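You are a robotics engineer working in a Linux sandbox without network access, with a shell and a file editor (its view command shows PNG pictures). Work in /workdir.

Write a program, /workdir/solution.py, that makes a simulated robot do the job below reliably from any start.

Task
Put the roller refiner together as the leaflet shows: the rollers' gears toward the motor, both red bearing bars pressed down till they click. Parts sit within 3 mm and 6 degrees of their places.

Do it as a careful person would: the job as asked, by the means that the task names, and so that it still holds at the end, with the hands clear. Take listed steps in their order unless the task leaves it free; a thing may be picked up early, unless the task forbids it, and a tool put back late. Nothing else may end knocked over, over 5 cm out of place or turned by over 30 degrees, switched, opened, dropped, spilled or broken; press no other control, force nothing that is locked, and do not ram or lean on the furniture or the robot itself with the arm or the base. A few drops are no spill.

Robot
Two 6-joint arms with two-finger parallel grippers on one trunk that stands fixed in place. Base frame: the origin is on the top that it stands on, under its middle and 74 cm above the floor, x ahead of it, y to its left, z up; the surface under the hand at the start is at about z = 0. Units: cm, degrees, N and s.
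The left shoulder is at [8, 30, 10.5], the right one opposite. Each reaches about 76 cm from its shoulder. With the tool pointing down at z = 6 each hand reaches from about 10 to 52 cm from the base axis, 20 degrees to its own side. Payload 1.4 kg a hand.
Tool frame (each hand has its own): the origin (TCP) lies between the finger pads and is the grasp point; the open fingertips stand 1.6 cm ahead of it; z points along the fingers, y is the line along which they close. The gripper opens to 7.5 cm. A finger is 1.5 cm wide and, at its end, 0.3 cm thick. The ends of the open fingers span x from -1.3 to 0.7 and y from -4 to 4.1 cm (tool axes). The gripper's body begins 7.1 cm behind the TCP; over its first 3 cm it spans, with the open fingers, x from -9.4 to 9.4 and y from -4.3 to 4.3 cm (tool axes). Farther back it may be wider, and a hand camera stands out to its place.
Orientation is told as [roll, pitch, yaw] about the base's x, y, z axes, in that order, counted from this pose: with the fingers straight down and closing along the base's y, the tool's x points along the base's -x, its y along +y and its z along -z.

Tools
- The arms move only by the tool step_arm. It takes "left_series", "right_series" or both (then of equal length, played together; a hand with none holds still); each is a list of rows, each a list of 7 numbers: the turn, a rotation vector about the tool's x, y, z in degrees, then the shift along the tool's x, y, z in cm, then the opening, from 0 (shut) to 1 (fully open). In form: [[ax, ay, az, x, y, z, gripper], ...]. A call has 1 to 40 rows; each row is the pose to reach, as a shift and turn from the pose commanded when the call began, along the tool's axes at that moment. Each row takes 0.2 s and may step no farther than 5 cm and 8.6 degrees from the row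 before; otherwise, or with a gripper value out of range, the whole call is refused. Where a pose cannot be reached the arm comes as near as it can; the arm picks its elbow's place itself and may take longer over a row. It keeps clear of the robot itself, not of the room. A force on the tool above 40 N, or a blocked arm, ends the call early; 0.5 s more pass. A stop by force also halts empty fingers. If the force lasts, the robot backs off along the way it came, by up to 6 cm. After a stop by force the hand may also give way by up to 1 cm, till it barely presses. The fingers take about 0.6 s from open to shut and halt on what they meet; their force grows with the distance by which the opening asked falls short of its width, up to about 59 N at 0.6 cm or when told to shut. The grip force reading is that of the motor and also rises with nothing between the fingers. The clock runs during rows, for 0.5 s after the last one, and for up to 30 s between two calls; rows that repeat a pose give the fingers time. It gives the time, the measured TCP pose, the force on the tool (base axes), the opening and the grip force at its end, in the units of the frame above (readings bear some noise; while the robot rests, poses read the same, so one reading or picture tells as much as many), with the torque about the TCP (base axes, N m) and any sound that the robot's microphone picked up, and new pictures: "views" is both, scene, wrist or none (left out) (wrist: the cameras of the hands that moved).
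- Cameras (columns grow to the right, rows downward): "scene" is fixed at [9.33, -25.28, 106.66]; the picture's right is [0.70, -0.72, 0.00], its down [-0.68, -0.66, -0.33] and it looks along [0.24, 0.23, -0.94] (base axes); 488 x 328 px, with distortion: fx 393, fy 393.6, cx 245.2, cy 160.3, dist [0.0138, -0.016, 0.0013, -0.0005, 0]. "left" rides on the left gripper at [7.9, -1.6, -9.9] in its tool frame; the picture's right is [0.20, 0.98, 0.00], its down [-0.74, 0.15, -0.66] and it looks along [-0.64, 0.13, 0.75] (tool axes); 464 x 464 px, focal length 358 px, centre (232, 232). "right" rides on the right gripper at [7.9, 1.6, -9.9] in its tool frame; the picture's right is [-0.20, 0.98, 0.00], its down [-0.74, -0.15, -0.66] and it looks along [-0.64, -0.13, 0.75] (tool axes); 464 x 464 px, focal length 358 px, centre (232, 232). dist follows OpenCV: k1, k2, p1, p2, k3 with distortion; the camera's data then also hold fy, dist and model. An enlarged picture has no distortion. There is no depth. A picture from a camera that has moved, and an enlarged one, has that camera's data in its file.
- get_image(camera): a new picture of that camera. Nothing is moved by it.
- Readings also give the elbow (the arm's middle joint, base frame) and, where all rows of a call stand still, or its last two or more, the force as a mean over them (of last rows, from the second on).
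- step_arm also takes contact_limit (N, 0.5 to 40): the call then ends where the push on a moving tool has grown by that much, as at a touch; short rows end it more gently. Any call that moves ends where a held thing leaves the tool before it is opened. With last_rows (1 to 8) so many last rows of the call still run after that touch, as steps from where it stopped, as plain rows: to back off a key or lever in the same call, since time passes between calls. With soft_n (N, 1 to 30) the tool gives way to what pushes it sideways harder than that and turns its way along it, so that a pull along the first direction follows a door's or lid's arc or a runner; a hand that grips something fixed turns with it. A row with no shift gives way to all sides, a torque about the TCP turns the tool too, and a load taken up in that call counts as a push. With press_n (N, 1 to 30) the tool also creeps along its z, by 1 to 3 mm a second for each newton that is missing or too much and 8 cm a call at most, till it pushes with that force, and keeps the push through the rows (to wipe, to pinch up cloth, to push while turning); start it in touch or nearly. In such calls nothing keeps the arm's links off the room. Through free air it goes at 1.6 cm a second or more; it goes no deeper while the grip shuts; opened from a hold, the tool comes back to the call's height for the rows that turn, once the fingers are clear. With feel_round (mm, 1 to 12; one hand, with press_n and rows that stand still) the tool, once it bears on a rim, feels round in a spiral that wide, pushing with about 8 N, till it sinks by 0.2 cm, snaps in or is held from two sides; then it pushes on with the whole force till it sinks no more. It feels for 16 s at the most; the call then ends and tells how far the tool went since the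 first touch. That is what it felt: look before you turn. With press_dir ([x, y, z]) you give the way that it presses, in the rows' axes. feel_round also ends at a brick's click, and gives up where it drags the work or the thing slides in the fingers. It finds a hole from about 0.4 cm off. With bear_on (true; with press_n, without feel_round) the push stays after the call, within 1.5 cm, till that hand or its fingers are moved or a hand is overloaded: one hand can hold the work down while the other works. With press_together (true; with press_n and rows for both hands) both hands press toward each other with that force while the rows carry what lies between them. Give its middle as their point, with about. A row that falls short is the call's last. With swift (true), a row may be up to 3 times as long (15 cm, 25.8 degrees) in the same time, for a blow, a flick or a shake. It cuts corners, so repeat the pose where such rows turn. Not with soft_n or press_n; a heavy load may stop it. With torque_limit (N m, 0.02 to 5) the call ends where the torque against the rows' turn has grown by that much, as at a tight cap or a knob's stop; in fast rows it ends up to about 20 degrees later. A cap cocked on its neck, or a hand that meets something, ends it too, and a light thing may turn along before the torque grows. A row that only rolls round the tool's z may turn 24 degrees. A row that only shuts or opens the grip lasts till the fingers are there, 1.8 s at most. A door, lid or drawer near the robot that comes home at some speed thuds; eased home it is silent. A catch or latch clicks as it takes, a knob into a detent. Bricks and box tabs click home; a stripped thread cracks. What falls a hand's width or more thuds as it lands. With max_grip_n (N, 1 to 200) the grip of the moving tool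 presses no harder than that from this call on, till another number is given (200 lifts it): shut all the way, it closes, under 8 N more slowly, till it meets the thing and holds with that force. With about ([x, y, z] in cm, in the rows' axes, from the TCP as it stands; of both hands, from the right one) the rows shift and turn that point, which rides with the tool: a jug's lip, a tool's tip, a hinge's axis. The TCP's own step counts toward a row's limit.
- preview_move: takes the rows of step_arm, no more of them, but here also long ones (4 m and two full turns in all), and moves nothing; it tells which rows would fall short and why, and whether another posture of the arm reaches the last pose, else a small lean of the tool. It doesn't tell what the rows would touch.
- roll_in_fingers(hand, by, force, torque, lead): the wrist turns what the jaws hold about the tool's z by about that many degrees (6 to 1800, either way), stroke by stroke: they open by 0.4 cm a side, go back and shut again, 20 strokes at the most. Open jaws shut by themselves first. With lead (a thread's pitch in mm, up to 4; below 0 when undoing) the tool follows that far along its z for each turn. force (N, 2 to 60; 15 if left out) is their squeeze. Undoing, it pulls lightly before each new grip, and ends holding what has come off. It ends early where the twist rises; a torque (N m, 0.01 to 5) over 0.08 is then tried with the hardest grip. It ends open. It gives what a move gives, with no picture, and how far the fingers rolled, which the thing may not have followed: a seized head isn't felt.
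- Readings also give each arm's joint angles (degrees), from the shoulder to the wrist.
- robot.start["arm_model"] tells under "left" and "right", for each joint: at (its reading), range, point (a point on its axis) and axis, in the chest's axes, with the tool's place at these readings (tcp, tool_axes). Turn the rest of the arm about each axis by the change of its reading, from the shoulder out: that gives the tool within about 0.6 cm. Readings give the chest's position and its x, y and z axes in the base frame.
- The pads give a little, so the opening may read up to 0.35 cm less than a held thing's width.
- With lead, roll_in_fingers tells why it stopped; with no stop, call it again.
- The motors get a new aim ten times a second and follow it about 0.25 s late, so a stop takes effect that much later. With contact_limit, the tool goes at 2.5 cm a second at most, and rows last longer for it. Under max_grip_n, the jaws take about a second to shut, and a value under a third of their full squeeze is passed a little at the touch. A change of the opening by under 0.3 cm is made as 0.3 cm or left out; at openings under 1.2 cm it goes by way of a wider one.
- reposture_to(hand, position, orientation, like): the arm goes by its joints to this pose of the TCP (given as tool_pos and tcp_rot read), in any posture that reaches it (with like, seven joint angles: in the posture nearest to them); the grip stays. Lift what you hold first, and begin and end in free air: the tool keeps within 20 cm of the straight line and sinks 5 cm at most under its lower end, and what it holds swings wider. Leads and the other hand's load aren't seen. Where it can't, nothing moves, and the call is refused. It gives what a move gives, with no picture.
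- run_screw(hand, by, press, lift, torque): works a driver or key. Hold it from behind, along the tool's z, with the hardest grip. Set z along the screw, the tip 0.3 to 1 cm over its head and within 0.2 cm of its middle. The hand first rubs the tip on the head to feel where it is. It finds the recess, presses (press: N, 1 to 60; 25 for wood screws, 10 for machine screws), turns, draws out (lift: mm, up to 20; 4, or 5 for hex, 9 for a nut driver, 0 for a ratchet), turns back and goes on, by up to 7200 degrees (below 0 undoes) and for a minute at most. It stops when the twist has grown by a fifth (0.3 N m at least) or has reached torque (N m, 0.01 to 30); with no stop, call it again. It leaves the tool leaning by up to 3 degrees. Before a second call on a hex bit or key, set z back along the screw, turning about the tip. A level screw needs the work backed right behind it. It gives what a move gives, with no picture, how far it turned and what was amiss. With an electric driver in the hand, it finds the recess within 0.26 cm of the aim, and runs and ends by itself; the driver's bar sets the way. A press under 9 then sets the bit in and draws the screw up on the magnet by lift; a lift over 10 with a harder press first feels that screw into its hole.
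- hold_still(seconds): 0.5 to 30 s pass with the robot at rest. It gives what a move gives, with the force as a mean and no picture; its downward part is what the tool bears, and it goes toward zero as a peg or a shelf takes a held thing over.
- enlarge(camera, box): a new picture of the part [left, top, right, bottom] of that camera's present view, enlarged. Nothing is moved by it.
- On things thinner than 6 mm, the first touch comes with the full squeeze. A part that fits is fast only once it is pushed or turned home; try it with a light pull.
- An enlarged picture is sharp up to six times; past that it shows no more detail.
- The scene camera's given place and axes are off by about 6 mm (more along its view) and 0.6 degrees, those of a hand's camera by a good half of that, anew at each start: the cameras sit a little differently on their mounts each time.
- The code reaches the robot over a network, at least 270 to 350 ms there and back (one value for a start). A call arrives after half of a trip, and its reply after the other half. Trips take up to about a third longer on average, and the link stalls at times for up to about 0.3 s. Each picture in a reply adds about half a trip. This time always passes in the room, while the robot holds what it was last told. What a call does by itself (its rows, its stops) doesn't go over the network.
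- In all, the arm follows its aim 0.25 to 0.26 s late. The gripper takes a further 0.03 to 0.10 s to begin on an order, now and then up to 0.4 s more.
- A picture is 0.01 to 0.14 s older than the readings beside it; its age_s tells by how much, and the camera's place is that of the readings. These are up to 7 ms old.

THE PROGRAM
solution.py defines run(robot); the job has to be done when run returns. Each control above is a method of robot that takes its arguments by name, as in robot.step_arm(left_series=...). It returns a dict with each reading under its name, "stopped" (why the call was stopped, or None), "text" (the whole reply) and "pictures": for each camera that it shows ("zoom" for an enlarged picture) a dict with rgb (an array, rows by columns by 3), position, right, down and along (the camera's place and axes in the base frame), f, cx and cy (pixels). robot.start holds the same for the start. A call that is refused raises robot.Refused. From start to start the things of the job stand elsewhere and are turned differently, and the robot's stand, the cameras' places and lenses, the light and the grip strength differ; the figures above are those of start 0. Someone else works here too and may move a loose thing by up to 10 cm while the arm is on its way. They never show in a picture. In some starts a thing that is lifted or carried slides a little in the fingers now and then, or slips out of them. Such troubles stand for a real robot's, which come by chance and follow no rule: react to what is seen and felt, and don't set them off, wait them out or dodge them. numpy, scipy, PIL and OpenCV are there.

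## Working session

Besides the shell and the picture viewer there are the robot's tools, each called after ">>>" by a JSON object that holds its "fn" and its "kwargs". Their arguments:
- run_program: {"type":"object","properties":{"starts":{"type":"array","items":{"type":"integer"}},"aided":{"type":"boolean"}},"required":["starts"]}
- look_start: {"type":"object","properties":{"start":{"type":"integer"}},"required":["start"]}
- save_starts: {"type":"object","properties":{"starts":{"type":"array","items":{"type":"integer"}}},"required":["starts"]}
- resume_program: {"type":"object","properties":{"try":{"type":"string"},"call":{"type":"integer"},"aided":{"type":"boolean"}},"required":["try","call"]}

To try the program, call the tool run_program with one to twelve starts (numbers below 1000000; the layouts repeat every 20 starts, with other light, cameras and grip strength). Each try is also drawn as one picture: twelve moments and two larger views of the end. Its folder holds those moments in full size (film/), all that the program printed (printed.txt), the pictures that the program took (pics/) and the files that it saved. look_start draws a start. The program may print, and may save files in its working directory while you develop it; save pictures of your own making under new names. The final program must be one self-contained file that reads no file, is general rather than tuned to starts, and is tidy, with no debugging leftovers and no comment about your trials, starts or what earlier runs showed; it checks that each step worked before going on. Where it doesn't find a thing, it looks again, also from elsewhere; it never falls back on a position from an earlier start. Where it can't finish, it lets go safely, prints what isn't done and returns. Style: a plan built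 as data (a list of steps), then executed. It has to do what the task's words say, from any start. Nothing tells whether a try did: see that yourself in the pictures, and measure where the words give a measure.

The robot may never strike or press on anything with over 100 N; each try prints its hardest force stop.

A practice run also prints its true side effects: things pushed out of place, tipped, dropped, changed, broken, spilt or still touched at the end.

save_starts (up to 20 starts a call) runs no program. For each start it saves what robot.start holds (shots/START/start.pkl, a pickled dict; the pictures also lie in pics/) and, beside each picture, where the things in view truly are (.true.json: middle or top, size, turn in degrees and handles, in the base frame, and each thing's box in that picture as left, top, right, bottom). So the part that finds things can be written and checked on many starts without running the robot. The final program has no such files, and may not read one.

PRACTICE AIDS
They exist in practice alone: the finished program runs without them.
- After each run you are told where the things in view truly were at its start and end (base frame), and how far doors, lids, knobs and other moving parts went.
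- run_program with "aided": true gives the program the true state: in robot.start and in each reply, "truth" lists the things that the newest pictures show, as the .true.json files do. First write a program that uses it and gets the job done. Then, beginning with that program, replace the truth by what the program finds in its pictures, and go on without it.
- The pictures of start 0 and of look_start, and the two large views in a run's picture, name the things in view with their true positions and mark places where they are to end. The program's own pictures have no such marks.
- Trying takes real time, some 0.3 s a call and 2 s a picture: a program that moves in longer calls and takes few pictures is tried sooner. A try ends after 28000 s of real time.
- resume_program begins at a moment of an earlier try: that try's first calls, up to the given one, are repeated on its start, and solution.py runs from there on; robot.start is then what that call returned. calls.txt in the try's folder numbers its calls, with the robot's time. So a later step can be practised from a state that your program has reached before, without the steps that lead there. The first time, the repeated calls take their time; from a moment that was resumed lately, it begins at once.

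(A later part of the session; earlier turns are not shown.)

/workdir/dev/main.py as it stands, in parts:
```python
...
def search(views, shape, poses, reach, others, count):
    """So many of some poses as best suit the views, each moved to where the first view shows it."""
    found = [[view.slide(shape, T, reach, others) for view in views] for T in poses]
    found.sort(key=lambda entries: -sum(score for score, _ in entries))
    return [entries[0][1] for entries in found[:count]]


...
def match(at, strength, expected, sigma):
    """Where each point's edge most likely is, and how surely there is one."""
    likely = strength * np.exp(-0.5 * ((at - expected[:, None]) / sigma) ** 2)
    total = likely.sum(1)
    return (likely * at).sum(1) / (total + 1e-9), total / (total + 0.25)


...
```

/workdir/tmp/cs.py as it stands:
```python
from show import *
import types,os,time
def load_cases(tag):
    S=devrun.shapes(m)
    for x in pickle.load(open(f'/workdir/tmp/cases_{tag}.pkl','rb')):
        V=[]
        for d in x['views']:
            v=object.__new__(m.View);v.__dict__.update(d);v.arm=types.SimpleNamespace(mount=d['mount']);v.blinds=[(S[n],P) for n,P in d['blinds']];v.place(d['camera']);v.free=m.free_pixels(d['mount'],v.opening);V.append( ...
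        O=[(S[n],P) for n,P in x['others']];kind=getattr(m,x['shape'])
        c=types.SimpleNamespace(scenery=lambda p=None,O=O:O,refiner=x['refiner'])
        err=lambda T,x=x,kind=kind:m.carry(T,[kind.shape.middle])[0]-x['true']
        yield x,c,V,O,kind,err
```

```bash
cd /workdir && cat dev/src/40_vision.py; cat dev/devrun.py | head -120
```

```text
# ------------------------------------------------------------------ vision

IMAGE, FOCAL, LAST_ROW = 464, 358.1, 380
BRIGHT_PAINTS = ("red", "blue", "brass")


def hidden_by(solids, eye, points, grow=-0.004):
    hidden = np.zeros(len(points), bool)
    for shape, T in solids:
        back = inv(T)
        hidden |= shape.hides(carry(back, [eye])[0], carry(back, points), grow)
    return hidden


def sample(image, pixels):
    return cv2.remap(image, np.ascontiguousarray(pixels, np.float32), None, cv2.INTER_LINEAR)


def slopes(image, blur):
    """Gradients with doubled angles, so that those of the colours add up."""
    image = cv2.GaussianBlur(image, (0, 0), blur)
    gx, gy = (cv2.Sobel(image, cv2.CV_32F, *order, scale=blur / 8) for order in ((1, 0), (0, 1)))
    return np.dstack([(gx * gx - gy * gy).sum(2), 2 * (gx * gy).sum(2)])


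def free_pixels(mount, opening):
    """A picture that is 1 where the hand doesn't hide the room from its own camera."""
    free = np.ones((IMAGE, IMAGE), np.uint8)
    free[LAST_ROW:] = 0
    for shape, T in hand(inv(mount), opening)[:2]:
        for corners in shape.solids:
            local = carry(T, corners)
            pixels = np.int32(local[:, :2] / local[:, 2:] * FOCAL + IMAGE / 2)
            cv2.fillConvexPoly(free, cv2.convexHull(pixels), 0)
    return cv2.erode(free, np.ones((9, 9)), borderValue=0)


@dataclass
class Outline:
    """Points on the edges of a model, as a picture should show them."""
    points: np.ndarray
    pixels: np.ndarray
    normals: np.ndarray
    weight: np.ndarray
    paint: np.ndarray
    rim: np.ndarray

    def __getitem__(self, which):
        return Outline(*(value[which] for value in vars(self).values()))


class Eye:
    """A hand's camera in one posture, and what it has in sight past the fingers and other blinds."""
    focal, centre = FOCAL, np.full(2, (IMAGE - 1) / 2)

    def __init__(self, arm, q, blinds=()):
        self.arm, self.q, self.opening, self.blinds = arm, q, arm.opening, list(blinds)
        self.place(arm.tool(q) @ arm.mount)

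    def place(self, camera):
        self.camera, self.tool = camera, camera @ inv(self.arm.mount)
        self.fingers = hand(self.tool, self.opening)[:2]

    def pixels(self, points):
        local = (points - self.camera[:3, 3]) @ self.camera[:3, :3]
        return self.centre + self.focal * local[..., :2] / np.maximum(local[..., 2:], 0.01)

    def rays(self, pixels):
        local = np.insert((pixels - self.centre) / self.focal, 2, 1, axis=-1)
        return unit(local @ self.camera[:3, :3].T)

    def shows(self, points, others=()):
        pixels = self.pixels(points)
        shown = ((pixels > 3) & (pixels < (IMAGE - 4, LAST_ROW))).all(1)
        shown[shown] = ~hidden_by(self.fingers + self.blinds + list(others), self.camera[:3, 3], points[shown])
        return shown

    def outline(self, shape, T, others=(), most=900):
        eye = self.camera[:3, 3]
        k, rim, length = shape.edges_seen(carry(inv(T), [eye])[0], most)
        points = carry(T, shape.points[k])
        pixels = self.pixels(points)
        along = (self.pixels(points + 0.01 * shape.along[k] @ T[:3, :3].T) - pixels) / 0.01
        weight = length * norm(along, axis=1)
        outline = Outline(points, pixels, unit(along[:, ::-1] * (-1, 1)), weight, shape.paint[k], rim)
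        return outline[self.shows(points, others)]

    def rates(self, outline, centre):
        """How far each point moves across its edge as the model turns about a centre or shifts."""
        local = (outline.points - self.camera[:3, 3]) @ self.camera[:3, :3]
        inward = -(outline.normals * local[:, :2]).sum(1) / local[:, 2]
        rate = (self.focal / local[:, 2:] * np.c_[outline.normals, inward]) @ self.camera[:3, :3].T
        return np.c_[np.radians(np.cross(outline.points - centre, rate)), rate]

    def doubt(self, shape, T, centre, others):
        """The covariance of a model's turn about a centre and its shift, were it fitted from here."""
        outline = self.outline(shape, T, others, 250)
        rates = self.rates(outline, centre)
        return np.linalg.inv(rates.T * outline.weight @ rates / 50 + np.diag([0.1] * 3 + [1] * 3))


class View(Eye):
    """A picture from a hand's camera.

    Against other pictures, what it shows may be off by a leeway (`give`) about a pivot.
    """

    def __init__(self, arm, picture, blinds=()):
        super().__init__(arm, joints(inv(arm.base) @ camera_pose(picture) @ inv(arm.told_mount)), blinds)
        self.focal, self.centre = picture["f"], np.array([picture["cx"], picture["cy"]]) - 0.5
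        self.rgb = picture["rgb"]
        self.update()

    @property
    def log(self):
        return np.log(np.float32(self.rgb) + 20)

    def update(self):
        """Places the camera by the arm's present calibration."""
        self.place(self.arm.tool(self.q) @ self.arm.mount)
        self.give, self.pivot = leeway(0.25, 0.02), self.camera[:3, 3]
        self.free = free_pixels(self.arm.mount, self.opening)

    def give_about(self, centre):
        turns, shifts = self.give[:3], self.give[3:]
        return np.r_[turns, shifts + np.cross(np.radians(turns), centre - self.pivot, axis=0)]

    @functools.lru_cache(8)
    def paint(self, name):
        """For each pixel, how surely it has that paint."""
        r, g, b = np.moveaxis(np.log(cv2.GaussianBlur(np.float32(self.rgb), (0, 0), 0.8) + 6), 2, 0)
        if name == "steel":
            # Steel is only a little cooler than the table; the fingers are a neutral grey.
            grey = np.median((b - r)[200:LAST_ROW][self.free[200:LAST_ROW] == 0])
            pale = (np.abs(r - g) < 0.17) & (b - g < 0.25) & (g > 4.2)
            table = np.median(np.r_[(b - r)[pale & (self.free > 0)], grey])
            excess = np.where(pale, 3 * (b - r - np.clip(table, grey - 0.08, grey - 0.03) - 0.045), -1)
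        elif name == "red":
            excess = r - g - 0.5
        elif name == "blue":
            excess = np.minimum(b - g - 0.22, b - r - 0.35)
        elif name == "green":
            excess = np.minimum(g - r - 0.15, g - b + 0.05)
        else:
            excess = np.minimum(np.minimum(g - b - 0.38, r - g + 0.05), g - r + 0.65)
        return np.float32(np.clip(0.5 + 5 * excess, 0, 1))

    @functools.lru_cache(16)
    def near_paint(self, name):
        return cv2.dilate(self.paint(name), np.ones((7, 7)))

    @functools.lru_cache(12)
    def slopes(self, blur):
        return slopes(self.log, blur)

    def bears_out(self, outline, pixels):
        """How well the colours near some pixels (points x any x 2) suit the outline's paints."""
        suits = np.ones(pixels.shape[:2])
        for name in set(outline.paint) & set(BRIGHT_PAINTS):
            own = outline.paint == name
            suits[own] = sample(self.near_paint(name), pixels[own])
        return suits

    def edges_near(self, outline, reach, blur):
        """Offsets and strengths of the picture's best edges across each point of an outline."""
        step, (nx, ny) = 0.7 * blur, outline.normals.T[..., None]
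        offsets = np.arange(-int(reach / step) - 2, int(reach / step) + 3) * step
        line = outline.pixels[:, None] + offsets[:, None] * outline.normals[:, None]
        aside = 2 * blur * np.stack([-ny, nx], axis=-1)
        slope = sum(sample(self.slopes(blur), line + k * aside) for k in (-1, 0, 1)) / 3
        slope = np.sqrt(np.maximum(slope[..., 0] * (nx * nx - ny * ny) + slope[..., 1] * 2 * nx * ny, 0))
        a, b, c = slope[:, :-2], slope[:, 1:-1], slope[:, 2:]
        peak = np.where((b > a) & (b >= c), b, 0)
        at = offsets[1:-1] + step * np.clip(0.5 * (a - c) / np.minimum(a - 2 * b + c, -1e-9), -0.5, 0.5)
        strength = peak ** 2 / (peak ** 2 + 0.02 ** 2) * (0.6 + 0.4 * peak / (peak + 0.15))
        strength *= 0.1 + 0.9 * self.bears_out(outline, line[:, 1:-1])
        best = np.argsort(-strength * np.exp(-0.5 * (at / reach) ** 2), axis=1)[:, :4]
        return np.take_along_axis(at, best, 1), np.take_along_axis(strength, best, 1)

    @functools.lru_cache(4)
    def edge_maps(self):
        """At half size: for 12 directions, how much more of an edge there is than nearby; the paints."""
        slope = slopes(cv2.resize(self.log, None, fx=0.5, fy=0.5, interpolation=cv2.INTER_AREA), 0.7)
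        maps = []
        for angle in np.arange(12) * np.pi / 6:
            edge = np.maximum(2 * slope @ np.float32([np.cos(angle), np.sin(angle)]) - norm(slope, axis=2), 0)
            edge = cv2.GaussianBlur(edge / (edge + 0.03 ** 2), (0, 0), 1)
            maps.append(edge - 0.7 * cv2.blur(edge, (21, 21)))
        return np.array(maps + [0.3 * (self.near_paint(name)[::2, ::2] - 1) for name in BRIGHT_PAINTS])

    @functools.lru_cache(2)
    def windows(self, half):
        maps = np.pad(self.edge_maps(), ((0, 0), (half, half), (half, half)))
        return np.lib.stride_tricks.sliding_window_view(maps, (2 * half + 1,) * 2, axis=(1, 2))

    def slide(self, shape, T, reach, others):
        """Slides a pose over the picture by up to `reach` pixels; gives the best score and its pose."""
        half, outline = int(reach / 2), self.outline(shape, T, others, 300)
        if len(outline.weight) < 10:
            return 0.0, T
        windows = self.windows(half)
        direction = np.round(np.arctan2(*outline.normals.T[::-1]) * 12 / np.pi).astype(int) % 12
        column, row = np.round(outline.pixels.T / 2 - 0.25).astype(int)
        gains = windows[direction, row, column]
        for k, name in enumerate(BRIGHT_PAINTS):
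            own = outline.paint == name
            gains[own] += windows[12 + k, row[own], column[own]]
        scores = np.tensordot(outline.weight.astype(np.float32), gains, 1)
        best = np.array(np.unravel_index(scores.argmax(), scores.shape))[::-1]
        middle = outline.pixels.mean(0)
        swing = np.degrees(np.cross(*self.rays(np.array([middle, middle + 2 * (best - half)]))))
        return scores.max() / np.sqrt(outline.weight.sum()), nudge(T, np.r_[swing, 0, 0, 0], self.camera[:3, 3])


def search(views, shape, poses, reach, others, count):
    """So many of some poses as best suit the views, each moved to where the first view shows it."""
    found = [[view.slide(shape, T, reach, others) for view in views] for T in poses]
    found.sort(key=lambda entries: -sum(score for score, _ in entries))
    return [entries[0][1] for entries in found[:count]]


def mosaic(views, image_of, points):
    """The mean of the views' images at a grid of points, and how many views show each."""
    total = count = 0
    for view in views:
        pixels = view.pixels(points)
        free = np.float32(sample(view.free, pixels))
        total, count = total + free * sample(image_of(view), pixels), count + free
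    return total / (count + 1e-6), count


def grid(x, y, step, height):
    xs, ys = np.meshgrid(np.arange(*x, step), np.arange(*y, step), indexing="ij")
    return np.dstack([xs, ys, np.full(xs.shape, height)])


def match(at, strength, expected, sigma):
    """Where each point's edge most likely is, and how surely there is one."""
    likely = strength * np.exp(-0.5 * ((at - expected[:, None]) / sigma) ** 2)
    total = likely.sum(1)
    return (likely * at).sum(1) / (total + 1e-9), total / (total + 0.25)


@dataclass
class Fit:
    """A pose and how well the pictures bear it out.

    score: the share of its outline that lies on edges; length: that outline's pixels;
    weakest: the same share, for the edges that fix it in its worst direction;
    doubt: the leeway that is left; seen: the pose as each view shows it.
    """
    pose: np.ndarray
    score: float = 0.0
    length: float = 0.0
    weakest: float = 0.0
    doubt: np.ndarray = None
    seen: dict = None
    credit: float = 1.0

    @property
    def worth(self):
        share = min(self.score - 0.1, 2 * self.weakest)
        return self.credit * share * np.sqrt(self.length) if self.length > 150 else -np.inf


def leeway(angles, shifts, frame=np.eye(4)):
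    """How far a pose may be off, about and along the axes of a frame."""
    return np.kron(np.eye(2), frame[:3, :3]) * np.r_[np.broadcast_to(angles, 3), np.broadcast_to(shifts, 3)]


def track(views, shape, T, freedom, others=(), reach=8, outline=View.outline):
    """Fits a model's edges to the pictures, from a pose that is a few pixels off.

    The unknowns are the model's turn and shift and, with several pictures, how each of them gives.
    """
    centre, x = carry(T, [shape.middle])[0], np.zeros(6 + 6 * len(views))
    moves = {view: np.c_[freedom, np.kron(own, view.give_about(centre))]
             for view, own in zip(views, np.eye(len(views)) * (len(views) > 1))}
    for reach in np.geomspace(reach, 2, int(np.log2(reach)) + 1):
        blur, rows = 0.8 if reach < 6 else 1.5, []
        for view, move in moves.items():
            seen = outline(view, shape, nudge(T, move @ x, centre), others)
            if len(seen.weight) > 5:
                rates = view.rates(seen, centre + move[3:] @ x) @ move
                rows.append((*view.edges_near(seen, reach + 4, blur), seen.weight, rates))
        if not rows:
            return Fit(T)
        (at, strength, weight, rates), last = map(np.concatenate, zip(*rows)), x
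        for sigma in np.geomspace(0.6 * reach, max(0.2 * reach, 0.7), 8):
            goal, sure = match(at, strength, rates @ (x - last), sigma)
            weighted = rates.T * weight * sure / (30 * sigma ** 2)
            spread = np.linalg.inv(weighted @ rates + np.eye(len(x)))
            x = spread @ weighted @ (goal + rates @ last)
    found = [match(at, strength, rates @ (x - last) + aside, 0.7)[1] for aside in (0, -3.5, 3.5)]
    support = weight * (found[0] - (found[1] + found[2]) / 2)
    shifts = rates[:, 3:6]
    weakest = eigvalsh(shifts.T * support @ shifts, shifts.T * weight @ shifts + 1e-6 * np.eye(3))[0]
    return Fit(nudge(T, freedom @ x[:6], centre), support.sum() / weight.sum(), weight.sum(), weakest,
               freedom @ np.linalg.cholesky(spread[:6, :6]),
               {view: nudge(T, move @ x, centre) for view, move in moves.items()})


def sight(view, shape, guesses, reach, freedom, others=()):
    """A shape as one picture shows it, from guesses that are up to `reach` pixels off."""
    found = search([view], shape, guesses, reach, others, 2)
    return max((track([view], shape, T, freedom, others, 16) for T in [guesses[0]] + found),
               key=lambda fit: fit.worth)
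"""dev instrumentation: runs main with a trace (trace.txt) and records of the fits (log.pkl)"""
import sys,time,traceback,functools,builtins,pickle
import numpy as np, wrap
np.set_printoptions(precision=2,suppress=True,linewidth=220)
def shapes(m):
    d={k:v for k,v in vars(m).items() if isinstance(v,m.Shape)};d.update({k:v.shape for k,v in vars(m).items() if isinstance(v,m.Kind)});d['F-1']=m.FINGERS[-1];d['F1']=m.FINGERS[1];return d
def run(robot,m,body=None):
    r=wrap.Logger(robot);tr=open('trace.txt','w');recs=[];N={id(v):k for k,v in shapes(m).items()};state={'depth':0}
    def say(*a):builtins.print(f'[{len(r.log)-1}]',*a,file=tr,flush=True)
    def both(*a):builtins.print(*a);say('##',*a)
    m.print=both
    pic=m.Cell.picture
    def picture(c,arm):
        v=pic(c,arm);v.index=len(r.log)-1;state['cell']=c;return v
    m.Cell.picture=picture
    track=m.track;last=[]
    def track2(views,shape,T,freedom,others=(),reach=8,**k):
        f=track(views,shape,T,freedom,others,reach,**k);last.append((f,views,shape,T,others));return f
    m.track=track2
    def rec(tag,f,views,shape,T,others):
        recs.append(dict(tag=tag,views=[(v.index,v.arm.name,v.camera,v.arm.mount,v.opening,[(N[id(s)],P) for s,P in v.blinds],None) for v in views],shape=N[id(shape)],guess=T,pose=f.pose,score=f.score,worth=f.worth,others=[(N[id(s)],P) for s,P in others]))
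        cam=views[0].camera if views else np.eye(4);d=m.carry(f.pose,[shape.middle])[0]-m.carry(T,[shape.middle])[0]
        say(f'   fit#{len(recs)-1} {tag} {N[id(shape)]} score {f.score:.2f}/{f.weakest:.2f} worth {f.worth:.1f} moved',d,m.turn_of(f.pose@m.inv(T)).round(1))
    def fitted(name):
        g=getattr(m,name)
        def h(*a,**k):
            top=state['depth']==0;state['depth']+=1
            if top:last.clear()
            out=None
            try:out=g(*a,**k);return out
            finally:
                state['depth']-=1
                if top and last:
                    same=[x for x in last if x[0] is out] or [max(last,key=lambda x:x[0].worth)];b=same[0];rec(name,b[0],b[1],b[2],last[0][3],b[4])
        setattr(m,name,h)
    for n in('sight_refiner','sight_part','refit','gauge','recognise','sight'):fitted(n)
    def mover(name):
        g=getattr(m.Arm,name)
        def h(a,T,*x,**k):
            d0=m.apart(a.tool(),T)[0];top=not state.get('in');state['in']=True;n0=len(r.log)
            try:g(a,T,*x,**k)
            finally:
                if top:state['in']=False;say(f'  {a.name[0]} {name}{len(r.log)-n0} {d0:.2f} to',T[:3,3],'err',a.tool()[:3,3]-T[:3,3],f'{m.apart(a.tool(),T)[1]:.2f}deg F',a.force.round(),*(['sag',a.sag] if name=='settle' else []))
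        setattr(m.Arm,name,h)
    mover('approach');mover('settle')
    NAMES={'roller':'refiner roller','bar':'bearing bar','hopper':'feed hopper','pan':'drip pan','chute':'take-off chute'}
    def truth_of(kind,p):
        c=state['cell'];L=r.log[-1][2].get('truth',[])
        R=state['R']=[t for t in L if t['name']=='roller refiner'] or state.get('R');P=[t for t in L if t['name']==NAMES[kind.name]]
        if not R or not P:return ''
        Tr=m.shift(*R[0]['centre'][:2])@m.spin(2,R[0]['yaw']+90)@m.shift(-3.1,.6,.9);f=lambda t:m.carry(m.inv(Tr),[t['centre']])[0]
        t=min(P,key=lambda t:m.norm(f(t)-p));return f"true {f(t)} yaw {t['yaw']-R[0]['yaw']:.0f} tilt {t['tilt']}"
    g0=m.gauge
    def gauge(c,part,views,T,*x):
        f=g0(c,part,views,T,*x);P=m.inv(c.refiner)@f.pose;p=m.carry(P,[part.kind.shape.middle])[0]
        say('      at',p,f'yaw {np.degrees(np.arctan2(P[1,0],P[0,0])):.1f} up',np.degrees(P[2,:2]).round(1),truth_of(part.kind,p));return f
    m.gauge=gauge
    g1=m.refit;KIND={id(v.shape):v for v in vars(m).values() if isinstance(v,m.Kind)}
    def refit(views,shape,*a):
        top=state['depth']==0;f=g1(views,shape,*a)
        if top:
            P=m.inv(state['cell'].refiner)@f.pose;p=m.carry(P,[shape.middle])[0];h=m.carry(m.inv(views[0].tool)@f.pose,[shape.middle])[0]
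            say('      at',p,f'yaw {np.degrees(np.arctan2(P[1,0],P[0,0])):.1f} up',np.degrees(P[2,:2]).round(1),truth_of(KIND[id(shape)],p),'inhand',h)
        return f
    m.refit=refit
    def traced(obj,name,fmt):
        g=getattr(obj,name)
        def h(*a,**k):
            t=time.process_time();out=g(*a,**k);say(name,fmt(out,*a),f'{time.process_time()-t:.1f}s');return out
        setattr(obj,name,h)
    traced(m.Cell,'travel',lambda o,c,a,q:f'{a.name} to {a.tool(q)[:3,3]} qerr {a.q-q}')
    traced(m.Cell,'watch',lambda o,c,a,*x:f'{len(o)} camera {(c.other(a).tool()@c.other(a).mount)[:3,3]-c.refiner[:3,3]} own {(a.tool()@a.mount)[:3,3]-c.refiner[:3,3]}')
    traced(m.Arm,'set_jaws',lambda o,a,w:f'{a.name} {w:.2f} -> {a.opening:.2f}')
    traced(m,'plan_pick',lambda o,*a:f'{o.cost:.1f} {o.arm.name} g{(o.part.kind.grips+o.part.kind.more_grips).index(o.grip)} open {o.site.stance(o.arm,o.grip).opening:.1f} part {o.part.pose[:3,3]}' if o.arm else 'none')
    traced(m.Arm,'push',lambda o,a,f:f'{a.name} {f} clicks {a.clicks} at {a.tool()[:3,3]} lean {np.degrees(np.arccos(-a.tool()[2,2])):.0f}')
    traced(m,'sits',lambda o,c,p,*a:f'{p.kind.name} {o}')
    traced(m,'spot',lambda o,c,p,*a:f'{p.kind.name} {o is not None and o[:3,3]}')
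    traced(m,'set_down',lambda o,*a:'')
    traced(m,'hand_over',lambda o,c,g,me:f'{g.name} cost {me.cost:.1f}')
    try:(body or m.run)(r)
    except Exception:both(traceback.format_exc())
    finally:
        c=state.get('cell')
        r.save(recs=recs,cell=c and dict(refiner=c.refiner,leaflet=(N[id(c.leaflet[0])],c.leaflet[1]),arms=[(a.offset,a.base_error,a.mount) for a in c.arms]))
```

```bash
cd /workdir && ./tr runs/026_start164 "" 190 | grep -v "sight REF" | awk '/set the pan/,/lay a roller/' | head -150
```

```text
ls: cannot access '/workdir/runs/runs/026_start164*': No such file or directory
awk: fatal: cannot open file `/trace.txt' for reading: No such file or directory
```

```bash
cd /workdir && cat tr; ./tr 026_start164 "" 170 | grep -v "sight REF" | awk '/set the pan/,/lay a roller/' | grep -v "fit#" | head -110
```

```text
#!/bin/bash
# tr RUN [from-pattern] : trace after the survey
f=$(ls -d /workdir/runs/$1*|head -1); awk -v p="${2:-Step: set the pan}" '$0~p{on=1} on' $f/trace.txt | sed -e 's/  */ /g' -e 's/\[ /[/g' -e 's/ \]/]/g' -e 's/sight_//' -e 's/score/s/' -e 's/worth/w/' | cut -c1-${3:-170}
[72] ## Step: set the pan between the walls
[72] plan_pick 7.6 right g6 open 1.3 part [21.72 22. 0.07] 1.3s
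[73] travel left to [25.8 43.7 26.74] qerr [-0.32 0.19 -0.26 0.26 -0.33 0.45] 0.0s
[74] travel right to [19.15 13.12 9.01] qerr [-0.25 -1.07 0.35 -0.17 -0.41 -0.23] 0.1s
[77] r settle2 4.95 to [21.42 13.42 5.2] err [0. -0.16 -0.19] 0.45deg F [-1. 0. 1.] sag [0.04 -0.11 -0.17 -0.12 -0.01 0.01]
[80] r settle2 0.73 to [21.25 13.36 5.72] err [0.01 0.09 -0.11] 0.22deg F [0. 4. -0.] sag [0.09 -0.22 -0.2 0.16 0.17 0.15]
[81] r approach1 2.49 to [22.43 13.49 3.4] err [-0.01 0.04 0.4] 0.42deg F [-0. -1. 2.]
[82] set_jaws right 0.00 -> 0.21 0.0s
[83] at [-13.33 23.28 0.99] yaw -82.5 up [0.5 7.] true [-13.5 23.4 0.5] yaw 188 tilt 8 inhand [0.25 8.42 1.93]
[84] r approach1 7.76 to [22.42 13.48 11.53] err [0.05 -0.03 0.58] 0.55deg F [1. 2. 0.]
[85] at [-13.32 23.23 9.2] yaw -81.9 up [0.9 7.3] true [-13.4 23.3 8.6] yaw 187 tilt 8 inhand [0.35 8.35 2.07]
[86] travel right to [34.82 -9.77 15.25] qerr [0.41 -0.07 -0.19 0.34 0.36 0.46] 0.1s
[88] r settle2 0.21 to [34.82 -9.77 15.25] err [-0.12 0.03 0.01] 0.10deg F [-2. -1. -4.] sag [-0.06 -0.16 -0.23 0.01 0.14 -0.01]
[89] travel left to [40.61 11.88 19.34] qerr [0.29 -0.57 0.14 0.3 -0.35 0.42] 0.0s
[89] watch 1 camera [5.99 16.34 30.6] own [-11.7 -6.95 20.86] 1.1s
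[91] at [-0.12 0.36 12.42] yaw -91.1 up [1.4 -0.6] true [0. 0.3 12.2] yaw 179 tilt 2
[91] at [-0.05 0.34 12.22] yaw -91.1 up [1.6 -0.1] true [0. 0.3 12.2] yaw 179 tilt 2
[97] r settle6 0.46 to [34.91 -10.14 15.2] err [0.05 -0.04 0.03] 0.25deg F [-2. -1. -3.] sag [0.08 0.03 -0.16 0.1 0.04 0.08]
[99] at [0.16 -0.11 12.41] yaw -90.3 up [-0. 1.6] true [0.2 -0.1 12.4] yaw 180 tilt 1
[101] r settle2 0.12 to [34.91 -10.08 15.24] err [0. -0. -0.04] 0.17deg F [1. 1. -0.] sag [0.1 -0.08 -0.1 0.04 0.1 0.17]
[102] r approach1 0.96 to [34.91 -10.08 14.24] err [0. 0.02 0.15] 0.05deg F [2. 1. -1.]
[103] r approach1 1.15 to [34.91 -10.08 13.24] err [0.01 0.08 0.12] 0.13deg F [2. 1. -0.]
[104] r approach1 1.12 to [34.91 -10.08 12.24] err [0.04 0.04 -0.11] 0.05deg F [2. 2. 0.]
[106] at [0.01 0.04 9.24] yaw -90.0 up [-0.1 -0.9] true [0.1 0. 9.2] yaw 180 tilt 1
[107] r approach1 0.88 to [34.89 -10.07 11.25] err [0.06 -0. 0.21] 0.46deg F [2. 2. -1.]
[108] r approach1 1.26 to [34.89 -10.07 10.2] err [0.07 0.01 -0.08] 0.26deg F [-0. -2. -1.]
[109] r approach1 0.97 to [34.89 -10.07 9.15] err [0.1 0.07 0.1] 0.26deg F [-0. -1. -0.]
[110] r approach1 1.15 to [34.89 -10.07 8.1] err [0.04 0.02 0.12] 0.18deg F [-1. -1. -0.]
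[111] r approach1 1.17 to [34.89 -10.07 7.05] err [0. -0.01 0.12] 0.18deg F [0. -1. 0.]
[112] r approach1 1.17 to [34.89 -10.07 6.] err [-0. -0.04 0.08] 0.26deg F [-2. -1. -1.]
[114] at [0.12 -0.09 3.27] yaw -90.3 up [0.1 0.9] true [0.2 -0.1 3.3] yaw 180 tilt 0
[114] at [0.04 -0.09 3.17] yaw -90.4 up [-0. 3.6] true [0.2 -0.1 3.3] yaw 180 tilt 0
[120] r settle6 0.17 to [35.03 -10.02 6.05] err [0.05 -0.05 0.04] 0.24deg F [0. -0. -1.] sag [0.03 -0. -0.15 0.03 0.01 0.17]
[121] r approach1 0.70 to [35.03 -10.02 5.4] err [0.01 0.03 0.15] 0.30deg F [1. -0. -1.]
[122] r approach1 0.80 to [35.03 -10.02 4.75] err [0. 0.04 0.51] 0.30deg F [1. -1. 4.]
[124] at [0.16 -0.05 2.39] yaw -89.9 up [-0.2 -1.4] true [0.3 0. 2.4] yaw 180 tilt 3
[124] at [-0.16 0.06 2.75] yaw -90.5 up [-1.1 -4.6] true [0.3 0. 2.4] yaw 180 tilt 3
[125] r approach1 0.51 to [35.12 -10. 5.76] err [-0.14 -0.04 -0.02] 0.73deg F [3. 1. -2.]
[127] at [-0.12 -0.05 3.11] yaw -90.5 up [1.4 -2.6] true [0.3 -0.1 2.7] yaw 180 tilt 1
[133] r settle6 0.26 to [35.11 -10.04 5.51] err [-0.14 0. -0.15] 0.31deg F [-1. 0. -1.] sag [-0.04 -0.09 -0.24 -0.96 0.38 -0.09]
[134] r approach1 0.52 to [35.11 -10.04 4.86] err [-0.14 0.02 0.3] 0.35deg F [0. -0. 4.]
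[135] r approach1 0.96 to [35.11 -10.04 4.21] err [-0.11 0.02 0.82] 0.34deg F [-1. -0. 6.]
[137] at [-0.17 0.19 2.88] yaw -90.3 up [-0.5 -2.6] true [0.1 0.1 2.3] yaw 181 tilt 1
[137] at [-0.18 0.2 2.94] yaw -90.2 up [-0.6 -3.5] true [0.1 0.1 2.3] yaw 181 tilt 1
[138] r approach1 0.34 to [35.13 -10.22 5.28] err [-0.22 0.16 0.03] 1.18deg F [-1. 0. -1.]
[140] at [-0.15 0.12 3.06] yaw -90.2 up [-0.7 -1.9] true [0. 0. 2.5] yaw 182 tilt 3
[140] at [-0.08 0.13 3.21] yaw -90.2 up [-0.3 -4.9] true [0. 0. 2.5] yaw 182 tilt 3
[146] r settle6 0.27 to [35.12 -10.19 5.22] err [-0.25 -0.06 0.1] 0.27deg F [-6. -2. 2.] sag [-0.1 1.05 0.14 -3.66 1.39 -0.8]
[148] at [-0.18 0.06 3.21] yaw -89.2 up [0.6 -2.8] true [0. 0. 2.6] yaw 182 tilt 6
[154] r settle6 0.31 to [35.08 -10.32 5.09] err [-0.06 0.07 -0.21] 0.38deg F [-6. -1. 3.] sag [-0.55 1.3 0.01 -4.14 2.2 -0.25]
[156] at [-0.05 0.01 2.5] yaw -87.9 up [-1.6 0.3] true [0. 0. 2.4] yaw 182 tilt 1
[162] r settle6 0.86 to [34.95 -10.19 5.74] err [0.09 -0.13 0.06] 0.24deg F [-1. 1. -2.] sag [-0.32 -0.21 -0.58 -2.5 2.04 0.14]
[163] r approach1 0.73 to [34.95 -10.19 5.09] err [0.06 -0.12 0.22] 0.26deg F [-2. -0. 2.]
[164] r approach1 0.88 to [34.95 -10.19 4.44] err [0.08 -0.13 0.43] 0.31deg F [-3. -0. 3.]
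[166] at [-0.11 -0.09 2.52] yaw -91.3 up [-1. -2.4] true [0.3 -0.1 2.2] yaw 180 tilt 0
[167] r approach1 0.78 to [35.26 -10.21 5.6] err [-0.23 -0.09 -0.09] 1.14deg F [-1. 1. -2.]
[169] at [-0.1 -0.1 3.1] yaw -90.5 up [0.2 -4.5] true [0.1 -0.2 2.6] yaw 181 tilt 2
[175] r settle6 0.18 to [34.88 -10.21 5.46] err [0. -0.02 0.14] 0.38deg F [-0. -1. 2.] sag [0.21 -0.11 0.19 -3.91 2.5 -1.74]
[176] r approach1 0.79 to [34.88 -10.21 4.81] err [-0.01 -0.03 0.69] 0.38deg F [-3. -1. 9.]
[178] at [-0.15 -0.16 3.18] yaw -90.6 up [-0.6 -3.6] true [0.2 -0.2 2.9] yaw 181 tilt 0
[179] r approach1 0.22 to [35.02 -10.07 5.51] err [0.02 -0.11 0.27] 1.41deg F [2. -0. 4.]
[181] at [0.03 -0.32 3.01] yaw -89.3 up [0.1 -0.4] true [0.2 -0.2 3.1] yaw 181 tilt 3
[181] at [-0.13 -0.13 3.43] yaw -90.4 up [-0.7 -5.5] true [0.2 -0.2 3.1] yaw 181 tilt 3
[185] r settle4 0.42 to [35.08 -9.83 5.55] err [0.24 -0.32 0.72] 1.57deg F [-6. -7. 11.] sag [0.38 2.33 0.38 -4.5 -0.2 -0.45]
[185] ## setback: the right arm falls short
[189] r approach1 8.41 to [35.08 -10.21 14.76] err [0.06 -0.05 -0.18] 0.22deg F [-3. -2. -4.]
[191] travel left to [25.8 43.7 26.74] qerr [0.2 0.06 -0.13 -0.13 0.63 0.15] 0.0s
[192] travel right to [31.83 13.4 21.67] qerr [-0.15 -0.46 0.39 0.61 -0.23 0.27] 0.0s
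[193] at [-2.61 22.83 22.49] yaw -95.4 up [-18.6 17.8] true [-2.3 23.1 21.7] yaw 176 tilt 22 inhand [1.15 8.48 0.64]
[194] travel left to [28.72 27.96 31.58] qerr [-0.09 0.03 -0.08 0.02 0.17 -0.15] 0.0s
[195] ## setback: the pan isn't where it was
[197] l approach1 0.01 to [28.72 27.86 31.59] err [-0. 0.01 0.01] 0.00deg F [-1. 1. -2.]
[201] travel left to [25.8 43.7 26.74] qerr [-0.68 -0.28 -0.12 0.4 -0.45 -0.29] 0.0s
[202] travel right to [29.9 -15.03 17.71] qerr [0.38 0.2 -0.32 -0.19 0.69 0.38] 0.0s
[203] at [-2.92 -5.23 17.07] yaw -107.7 up [-7.4 3.2] true [-2.7 -5.1 16.5] yaw 164 tilt 9 inhand [1.17 8.47 0.65]
[204] travel left to [31.95 1.52 24.97] qerr [0.17 -0.9 0.66 -0.12 0.32 0.11] 0.0s
[207] l settle2 4.07 to [34.26 1.24 21.96] err [-0.01 -0.05 -0.21] 0.31deg F [1. -0. -1.] sag [0.05 -0.03 -0.38 0.29 -0.04 -0.16]
[211] l settle3 0.46 to [34.6 1.07 22.02] err [-0.01 -0.09 -0.02] 0.10deg F [-2. 3. -3.] sag [0.08 -0.13 0.31 -0.25 0.08 0.09]
[212] l approach1 2.59 to [35.92 0.98 19.79] err [-0.06 -0.05 0.06] 0.28deg F [1. -2. 1.]
[213] set_jaws left 0.00 -> 0.21 0.0s
[214] at [-2.56 -5.18 16.55] yaw -106.9 up [-7.1 -5.2] true [-2.7 -5.3 16.4] yaw 164 tilt 9 inhand [1.39 -8.45 0.72]
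[216] set_jaws right 2.50 -> 2.50 0.0s
[217] r approach1 6.08 to [25.14 -13.89 21.32] err [0.01 -0.05 -0.22] 0.76deg F [1. -3. -2.]
[218] travel right to [25.7 -43.01 26.04] qerr [0.35 -0.14 0.51 -0.57 0.26 0.42] 0.0s
[219] at [-2.56 -5.13 16.41] yaw -107.3 up [-7.5 -5.3] true [-2.7 -5.2 16.3] yaw 163 tilt 9 inhand [1.44 -8.43 0.81]
[219] hand_over right cost 7.3 2.0s
[220] travel left to [35.94 7.04 14.76] qerr [-0.22 0.52 -0.12 -0.08 0.33 0.16] 0.0s
[222] l settle2 0.37 to [35.94 7.04 14.76] err [-0.02 -0.03 -0.21] 0.23deg F [0. 0. -1.] sag [0.03 -0.08 -0.16 0.21 -0.13 0.11]
[223] travel right to [45.06 -14.06 19.04] qerr [-0.09 -0.78 0.47 -0.48 0.57 0.52] 0.0s
[223] watch 1 camera [7.54 -19.14 29.29] own [-11.06 6.65 17.32] 1.0s
[225] at [-0.04 -0.09 12.18] yaw -89.8 up [-0.3 0.1] true [-0.1 -0.1 12.2] yaw 181 tilt 0
[225] at [-0.07 -0.1 12.16] yaw -89.6 up [-0.4 0.5] true [-0.1 -0.1 12.2] yaw 181 tilt 0
[231] l settle6 0.24 to [36.06 7.12 14.72] err [0.04 0.04 -0.1] 0.18deg F [1. -0. 0.] sag [-0.07 -0.21 0.04 0.13 -0.14 -0.08]
[232] l approach1 0.90 to [36.06 7.12 13.72] err [-0. 0.05 -0.08] 0.20deg F [1. -2. -0.]
[233] l approach1 0.92 to [36.06 7.12 12.72] err [-0.02 0.04 -0.12] 0.14deg F [2. -2. 1.]
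[234] l approach1 0.88 to [36.06 7.12 11.72] err [-0.03 0.02 0.07] 0.20deg F [1. -0. -1.]
[236] at [0.14 0.08 9.46] yaw -89.6 up [-0. 0.6] true [0.1 0.1 9.4] yaw 180 tilt 0
[241] l settle5 0.13 to [35.96 7.05 11.72] err [-0.03 -0.01 0.03] 0.09deg F [2. -2. -0.] sag [-0.02 0. -0.01 0.11 -0.05 0.04]
[242] l approach1 1.08 to [35.96 7.05 10.67] err [0.06 -0.13 -0.] 0.23deg F [1. -2. 1.]
[243] l approach1 1.05 to [35.96 7.05 9.62] err [0.02 -0.07 0.09] 0.23deg F [0. 0. 1.]
[244] l approach1 1.14 to [35.96 7.05 8.57] err [0.03 -0.01 0.01] 0.21deg F [1. -0. 0.]
[245] l approach1 1.06 to [35.96 7.05 7.52] err [0.08 -0.03 0.07] 0.09deg F [-1. -0. 0.]
[246] l approach1 1.12 to [35.96 7.05 6.47] err [0.05 -0.09 -0.] 0.23deg F [0. 1. 0.]
[247] l approach1 1.05 to [35.96 7.05 5.42] err [-0.02 -0.08 -0.05] 0.36deg F [0. -0. -0.]
[249] at [-0.02 -0.15 3.04] yaw -90.0 up [-0.2 -0.5] true [0. -0.1 3.] yaw 180 tilt 1
[249] at [-0.02 -0.15 3.04] yaw -90.0 up [-0.2 -0.5] true [0. -0.1 3.] yaw 180 tilt 1
[252] l settle3 0.16 to [35.96 7.12 5.41] err [-0.03 0.05 0.04] 0.12deg F [-1. 0. 0.] sag [0.06 -0.31 0.05 0.13 0.01 0.17]
[253] l approach1 0.69 to [35.96 7.12 4.76] err [0.07 -0.07 0.13] 0.08deg F [-0. -0. 1.]
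[254] l approach1 0.79 to [35.96 7.12 4.11] err [0.18 -0.16 0.43] 0.45deg F [-1. -0. 1.]
[256] at [0.13 -0.12 2.21] yaw -90.5 up [0.1 0.3] true [0.2 -0.2 2.3] yaw 180 tilt 0
```

```bash
cd /workdir && ./tr 026_start164 "" 170 | grep -v "sight REF" | awk '/set the pan/,/lay a roller/' | grep -A1 "gauge" | grep -v "^--" | paste - - | sed -e 's/moved.*\t/ /' | head -40; cat tmp/t59.py; cat tmp/t55.py
```

```text
[91] fit#44 gauge PAN s 0.33/0.21 w 9.9  [91] at [-0.12 0.36 12.42] yaw -91.1 up [1.4 -0.6] true [0. 0.3 12.2] yaw 179 tilt 2
[91] fit#45 gauge PAN s 0.32/0.18 w 9.3  [91] at [-0.05 0.34 12.22] yaw -91.1 up [1.6 -0.1] true [0. 0.3 12.2] yaw 179 tilt 2
[99] fit#48 gauge PAN s 0.32/0.20 w 9.5  [99] at [0.16 -0.11 12.41] yaw -90.3 up [-0. 1.6] true [0.2 -0.1 12.4] yaw 180 tilt 1
[106] fit#51 gauge PAN s 0.34/0.17 w 10.5  [106] at [0.01 0.04 9.24] yaw -90.0 up [-0.1 -0.9] true [0.1 0. 9.2] yaw 180 tilt 1
[114] fit#54 gauge PAN s 0.29/0.20 w 6.6  [114] at [0.12 -0.09 3.27] yaw -90.3 up [0.1 0.9] true [0.2 -0.1 3.3] yaw 180 tilt 0
[114] fit#55 gauge PAN s 0.33/0.28 w 8.2  [114] at [0.04 -0.09 3.17] yaw -90.4 up [-0. 3.6] true [0.2 -0.1 3.3] yaw 180 tilt 0
[124] fit#58 gauge PAN s 0.27/0.27 w 5.4  [124] at [0.16 -0.05 2.39] yaw -89.9 up [-0.2 -1.4] true [0.3 0. 2.4] yaw 180 tilt 3
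[124] fit#59 gauge PAN s 0.32/0.13 w 7.7  [124] at [-0.16 0.06 2.75] yaw -90.5 up [-1.1 -4.6] true [0.3 0. 2.4] yaw 180 tilt 3
[127] fit#62 gauge PAN s 0.36/0.23 w 9.1  [127] at [-0.12 -0.05 3.11] yaw -90.5 up [1.4 -2.6] true [0.3 -0.1 2.7] yaw 180 tilt 1
[137] fit#65 gauge PAN s 0.30/0.20 w 6.8  [137] at [-0.17 0.19 2.88] yaw -90.3 up [-0.5 -2.6] true [0.1 0.1 2.3] yaw 181 tilt 1
[137] fit#66 gauge PAN s 0.32/0.16 w 7.4  [137] at [-0.18 0.2 2.94] yaw -90.2 up [-0.6 -3.5] true [0.1 0.1 2.3] yaw 181 tilt 1
[140] fit#69 gauge PAN s 0.25/0.15 w 5.2  [140] at [-0.15 0.12 3.06] yaw -90.2 up [-0.7 -1.9] true [0. 0. 2.5] yaw 182 tilt 3
[140] fit#70 gauge PAN s 0.26/0.12 w 5.6  [140] at [-0.08 0.13 3.21] yaw -90.2 up [-0.3 -4.9] true [0. 0. 2.5] yaw 182 tilt 3
[148] fit#73 gauge PAN s 0.25/0.15 w 5.0  [148] at [-0.18 0.06 3.21] yaw -89.2 up [0.6 -2.8] true [0. 0. 2.6] yaw 182 tilt 6
[156] fit#76 gauge PAN s 0.25/0.18 w 4.3  [156] at [-0.05 0.01 2.5] yaw -87.9 up [-1.6 0.3] true [0. 0. 2.4] yaw 182 tilt 1
[166] fit#79 gauge PAN s 0.35/0.33 w 7.5  [166] at [-0.11 -0.09 2.52] yaw -91.3 up [-1. -2.4] true [0.3 -0.1 2.2] yaw 180 tilt 0
[169] fit#82 gauge PAN s 0.34/0.27 w 8.4  [169] at [-0.1 -0.1 3.1] yaw -90.5 up [0.2 -4.5] true [0.1 -0.2 2.6] yaw 181 tilt 2
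[178] fit#85 gauge PAN s 0.32/0.25 w 7.4  [178] at [-0.15 -0.16 3.18] yaw -90.6 up [-0.6 -3.6] true [0.2 -0.2 2.9] yaw 181 tilt 0
[181] fit#88 gauge PAN s 0.28/0.20 w 5.3  [181] at [0.03 -0.32 3.01] yaw -89.3 up [0.1 -0.4] true [0.2 -0.2 3.1] yaw 181 tilt 3
[181] fit#89 gauge PAN s 0.37/0.33 w 9.4  [181] at [-0.13 -0.13 3.43] yaw -90.4 up [-0.7 -5.5] true [0.2 -0.2 3.1] yaw 181 tilt 3
[225] fit#99 gauge PAN s 0.42/0.30 w 14.2  [225] at [-0.04 -0.09 12.18] yaw -89.8 up [-0.3 0.1] true [-0.1 -0.1 12.2] yaw 181 tilt 0
[225] fit#100 gauge PAN s 0.42/0.28 w 13.9  [225] at [-0.07 -0.1 12.16] yaw -89.6 up [-0.4 0.5] true [-0.1 -0.1 12.2] yaw 181 tilt 0
[236] fit#103 gauge PAN s 0.39/0.36 w 13.4  [236] at [0.14 0.08 9.46] yaw -89.6 up [-0. 0.6] true [0.1 0.1 9.4] yaw 180 tilt 0
[249] fit#106 gauge PAN s 0.40/0.31 w 10.2  [249] at [-0.02 -0.15 3.04] yaw -90.0 up [-0.2 -0.5] true [0. -0.1 3.] yaw 180 tilt 1
[249] fit#107 gauge PAN s 0.40/0.31 w 10.2  [249] at [-0.02 -0.15 3.04] yaw -90.0 up [-0.2 -0.5] true [0. -0.1 3.] yaw 180 tilt 1
[256] fit#110 gauge PAN s 0.43/0.28 w 10.5  [256] at [0.13 -0.12 2.21] yaw -90.5 up [0.1 0.3] true [0.2 -0.2 2.3] yaw 180 tilt 0
[259] fit#113 gauge PAN s 0.42/0.31 w 10.7  [259] at [-0.04 -0. 3.09] yaw -89.9 up [0. -0.] true [0. 0.1 3.1] yaw 180 tilt 0
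[263] fit#116 gauge PAN s 0.40/0.22 w 9.6  [263] at [0.01 -0.07 2.26] yaw -90.3 up [0.5 0.3] true [0. -0.1 2.3] yaw 180 tilt 1
[268] fit#119 gauge PAN s 0.38/0.32 w 9.1  [268] at [0.06 -0.22 2.23] yaw -90.5 up [0.6 -0.1] true [0. -0.1 2.2] yaw 180 tilt 0
[273] fit#122 gauge PAN s 0.24/0.21 w 8.5  [273] at [0.09 -0.03 2.15] yaw -90.3 up [-0.4 -0.3] true [0. -0.1 2.2] yaw 180 tilt 0
# cached benchmark of gauge (+ wide search)
from cs import *
out=[]
for tag in sys.argv[2].split(','):
  for x,c,V,O,kind,err in load_cases(tag):
    H=m.inv(x['guess'])@V[0].tool if x['held'] else None;t=time.time()
    f=m.gauge(c,m.Part(kind),V,[x['guess']],H);g=f
    if H is not None and m.norm(err(x['guess']))>.4:g=m.gauge(c,m.Part(kind),V,[f.pose]+m.slid(V,kind.shape,H,O)[::-1],H)
    out.append((x['run'],x['i'],x['shape'],err(x['guess']),err(f.pose),f.worth,err(g.pose),g.worth))
pickle.dump(out,open(f'tmp/bench_{sys.argv[1]}.pkl','wb'))
# cache the anchored two-view cases: t55.py tag kinds runs
from t45 import *
out=[]
for run in sys.argv[3:]:
    for r,c,S,i,x,final,ks,anch,kind,mid,true in cases(run,sys.argv[2].split(',')):
        V=anchor(r,c,S,ks,anch);a=V[0].arm
        held=next(y[1] for y in r.log[V[0].index::-1] if a.name+'_series' in y[1])[a.name+'_series'][-1][6]==0
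        for v in V:v.arm=type('A',(),{})  if 0 else v.arm
        N={id(v):k for k,v in S.items()}
        out.append(dict(run=run,i=i,shape=x['shape'],held=held,guess=x['guess'],true=m.carry(c.refiner,[true])[0],others=x['others'],refiner=c.refiner,
            views=[dict(rgb=v.rgb,camera=v.camera,mount=v.arm.mount,opening=v.opening,give=v.give,pivot=v.pivot,focal=v.focal,centre=v.centre,blinds=[(N[id(s)],P) for s,P in v.blinds],index=v.index) for v in V]))
    gc.collect()
pickle.dump(out,open(f'tmp/cases_{sys.argv[1]}.pkl','wb'))
```

```bash
cd /workdir && cat > tmp/t62.py <<'E'
import re,glob,numpy as np
rows=[]
for f in sorted(glob.glob('runs/026_*/trace.txt')+glob.glob('runs/025_*/trace.txt')):
    L=open(f).read().splitlines();G=[]
    for i,l in enumerate(L):
        m=re.match(r'\[(\d+)\]\s+fit#\d+ gauge (\w+) score .* worth (\S+)',l)
        if m and i+1<len(L):
            n=re.search(r'at \[(.*?)\] yaw (\S+) up \[(.*?)\] true \[(.*?)\] yaw (\S+) tilt (\S+)',L[i+1])
            if n:G.append((int(m[1]),m[2],float(m[3]),np.array(n[1].split(),float),np.array(n[3].split(),float),np.array(n[4].split(),float),float(n[6])))
    for a,b in zip(G,G[1:]):
        if a[0]==b[0]:
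            d=np.linalg.norm(a[3]-b[3])
            if d>0.1: print(f.split('/')[1],a[0],a[1],f'w {a[2]:.1f}->{b[2]:.1f} d {d:.2f} turn {np.linalg.norm(a[4]-b[4]):.1f} err {np.linalg.norm((a[3]-a[5])[:2]):.2f},{(a[3]-a[5])[2]:.2f} -> {np.linalg.norm((b[3]-b[5])[:2]):.2f},{(b[3]-b[5])[2]:.2f}')
E
python3 tmp/t62.py | grep "^026"
```

```text
026_start164 91 PAN w 9.9->9.3 d 0.21 turn 0.5 err 0.13,0.22 -> 0.06,0.02
026_start164 114 PAN w 6.6->8.2 d 0.13 turn 2.7 err 0.08,-0.03 -> 0.16,-0.13
026_start164 124 PAN w 5.4->7.7 d 0.49 turn 3.3 err 0.15,-0.01 -> 0.46,0.35
026_start164 140 PAN w 5.2->5.6 d 0.17 turn 3.0 err 0.19,0.56 -> 0.15,0.71
026_start164 181 PAN w 5.3->9.4 d 0.49 turn 5.2 err 0.21,-0.09 -> 0.34,0.33
026_start168 141 PAN w 4.1->6.5 d 0.59 turn 7.1 err 0.08,0.02 -> 0.25,0.56
026_start168 153 PAN w 11.2->10.7 d 0.19 turn 0.2 err 0.21,0.18 -> 0.08,0.05
```

```bash
cd /workdir && cat tmp/t18.py; for r in 165 175; do ./tr 026_start$r "Step: set a bar" 200 | grep -E "##|plan_pick|hand_over|set_down" | head -40; done; grep -h "meet the robot" runs/026_start1{65,75}/calls.txt | head
```

```text
from data import *
KN={'refiner roller':m.ROLLER,'bearing bar':m.BAR,'feed hopper':m.HOPPER,'drip pan':m.PAN,'take-off chute':m.CHUTE}
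from main import shift,spin,X,Y,Z
SEATS=[x[2] for x in m.PLAN if len(x[2])==2]
def desc(kind,g):
    p=m.carry(g.tool,[(0,0,m.TIP-m.PAD)])[0];return f'g{(kind.grips+kind.more_grips).index(g)} w{g.width} at{p.round(1)} z{g.tool[:3,2].round(1)}'
def setup(s):
    import os
    c,V,C,truth=loadc(s);f=f'tmp/leaf{s}.pkl'
    if not os.path.exists(f):pickle.dump(m.find_leaflet(V+C,c.refiner),open(f,'wb'))
    c.leaflet=(m.LEAFLET,pickle.load(open(f,'rb')))
    c.parts=[m.Part(KN[n],T) for n,T in pickle.load(open(f'tmp/parts{s}.pkl','rb'))]
    return c
lean=lambda T:round(np.degrees(np.arccos(-T[2,2])))
if __name__=='__main__':
  for s in map(int,sys.argv[1:]):
    c=setup(s);print('start',s)
    for kind,seat in SEATS:
      for rep in range(3):
        t=time.time();pk=min((m.plan_pick(c,p,seat) for p in c.parts if p.kind is kind and p.seat is None),key=lambda p:p.cost)
        part=pk.part or [p for p in c.parts if p.kind is kind and p.seat is None][0];site=m.seat_site(c,part,seat)
        if pk.arm is None:print('  ',kind.name,'FAIL');break
        arm,g,st,cost=pk.arm,pk.grip,pk.site.stance(pk.arm,pk.grip),pk.cost;se=site.stance(arm,g)
        line=f'  {kind.name:6} {arm.name[0]} {cost:.1f} {desc(kind,g)} pick {st.cost:.1f} o{st.opening:.1f} l{lean(st.pose@g.tool)}';part.pose=None
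        if se.cost>m.HAND_OVER_COST+12:
            me=m.plan_meeting(c,arm,g,kind,site.options(c.other(arm),kind.grips))
            if me.cost<se.cost:
                line+=f' MEET {me.cost:.1f} {desc(kind,me.grip)}';arm,g=c.other(arm),me.grip;se=site.stance(arm,g)
        arm.load,arm.hold,arm.opening=part,g,g.width
        if se.pose is None:
            fs=m.free_site(c,arm);part.pose=fs.stance(arm,g).pose;print(line,'SETDOWN',part.pose[:3,3],f'{time.time()-t:.1f}s');arm.load=None;arm.opening=7.5;continue
        line+=f' seat {se.cost:.1f} o{se.opening:.1f} l{lean(se.pose@g.tool)} {time.time()-t:.1f}s'
        arm.load=None;arm.opening=7.5;part.seat=seat;part.pose=c.refiner@seat
        if kind is m.BAR:
            site=m.Site(c,part,part.pose);o=min([(cost,a,g) for a in c.arms for cost,g in site.options(a,m.PRESSES)],key=lambda x:x[0],default=None)
            line+=f' PRESS {o[0]:.1f} {o[1].name[0]} l{lean(site.stance(o[1],o[2]).pose@o[2].tool)}' if o else ' NOPRESS'
        print(line,flush=True);break
      part.seat=seat;part.pose=c.refiner@seat
[263] ## Step: set a bar on the motor's wall
[263] plan_pick 14.5 right g56 open 3.5 part [49.27 -23.11 1.42] 1.8s
[263] plan_pick 14.9 right g337 open 1.9 part [12.92 -12.08 0.4] 10.0s
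[295] hand_over right cost 3.3 2.9s
[323] ## Step: press that bar till it clicks
[337] ## Step: set a bar on the front wall
[337] plan_pick 14.7 right g337 open 1.9 part [12.92 -12.08 0.4] 9.4s
[346] ## setback: the right arm was stopped: out of reach
[352] plan_pick 13.4 right g62 open 1.9 part [12.9 -12.05 0.5] 2.1s
[382] hand_over right cost 2.9 2.4s
[415] ## Step: press that bar till it clicks
[427] ## Step: set the hopper on the tall pins
[427] plan_pick 2.7 right g5 open 7.5 part [43.82 -16.37 0.64] 0.4s
[471] ## Step: set the chute on the low pins
[471] plan_pick 6.5 right g49 open 2.6 part [52.39 -34.27 0.59] 0.6s
[516] ## Step: take the hands away
[518] ## The refiner is put together.
[272] ## Step: set a bar on the motor's wall
[272] plan_pick 12.3 right g62 open 3.5 part [24.84 -35.96 1.62] 1.9s
[272] plan_pick 13.9 right g63 open 2.5 part [4.65 -13.96 0.6] 1.6s
[302] hand_over right cost 3.0 2.7s
[338] ## Step: press that bar till it clicks
[350] ## Step: set a bar on the front wall
[350] plan_pick 13.8 right g63 open 2.5 part [4.65 -13.96 0.6] 1.4s
[351] ## setback: the right arm finds no free way
[356] plan_pick 18.7 right g60 open 3.5 part [4.65 -13.96 0.6] 1.8s
[364] ## setback: the right arm was stopped: out of reach
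[369] plan_pick 20.5 right g60 open 3.5 part [4.54 -13.23 0.84] 2.3s
[378] ## setback: the right arm was stopped: out of reach
[383] plan_pick 17.7 right g360 open 3.5 part [4.56 -13.21 0.84] 7.5s
[383] ## setback: the right arm finds no free way
[387] plan_pick 20.3 right g352 open 3.5 part [4.56 -13.21 0.84] 8.0s
[395] ## setback: the right arm was stopped: out of reach
[400] plan_pick 21.8 right g352 open 3.5 part [4.55 -13.21 0.85] 7.8s
[430] hand_over right cost 3.7 13.0s
[455] ## Step: press that bar till it clicks
[469] ## Step: set the hopper on the tall pins
[469] plan_pick 0.4 right g1 open 7.5 part [28.73 -19.04 0.9] 0.3s
[506] ## Step: set the chute on the low pins
[506] plan_pick 2.3 right g102 open 2.6 part [33.55 -33.61 2.76] 1.3s
[550] ## Step: take the hands away
[552] ## The refiner is put together.
```

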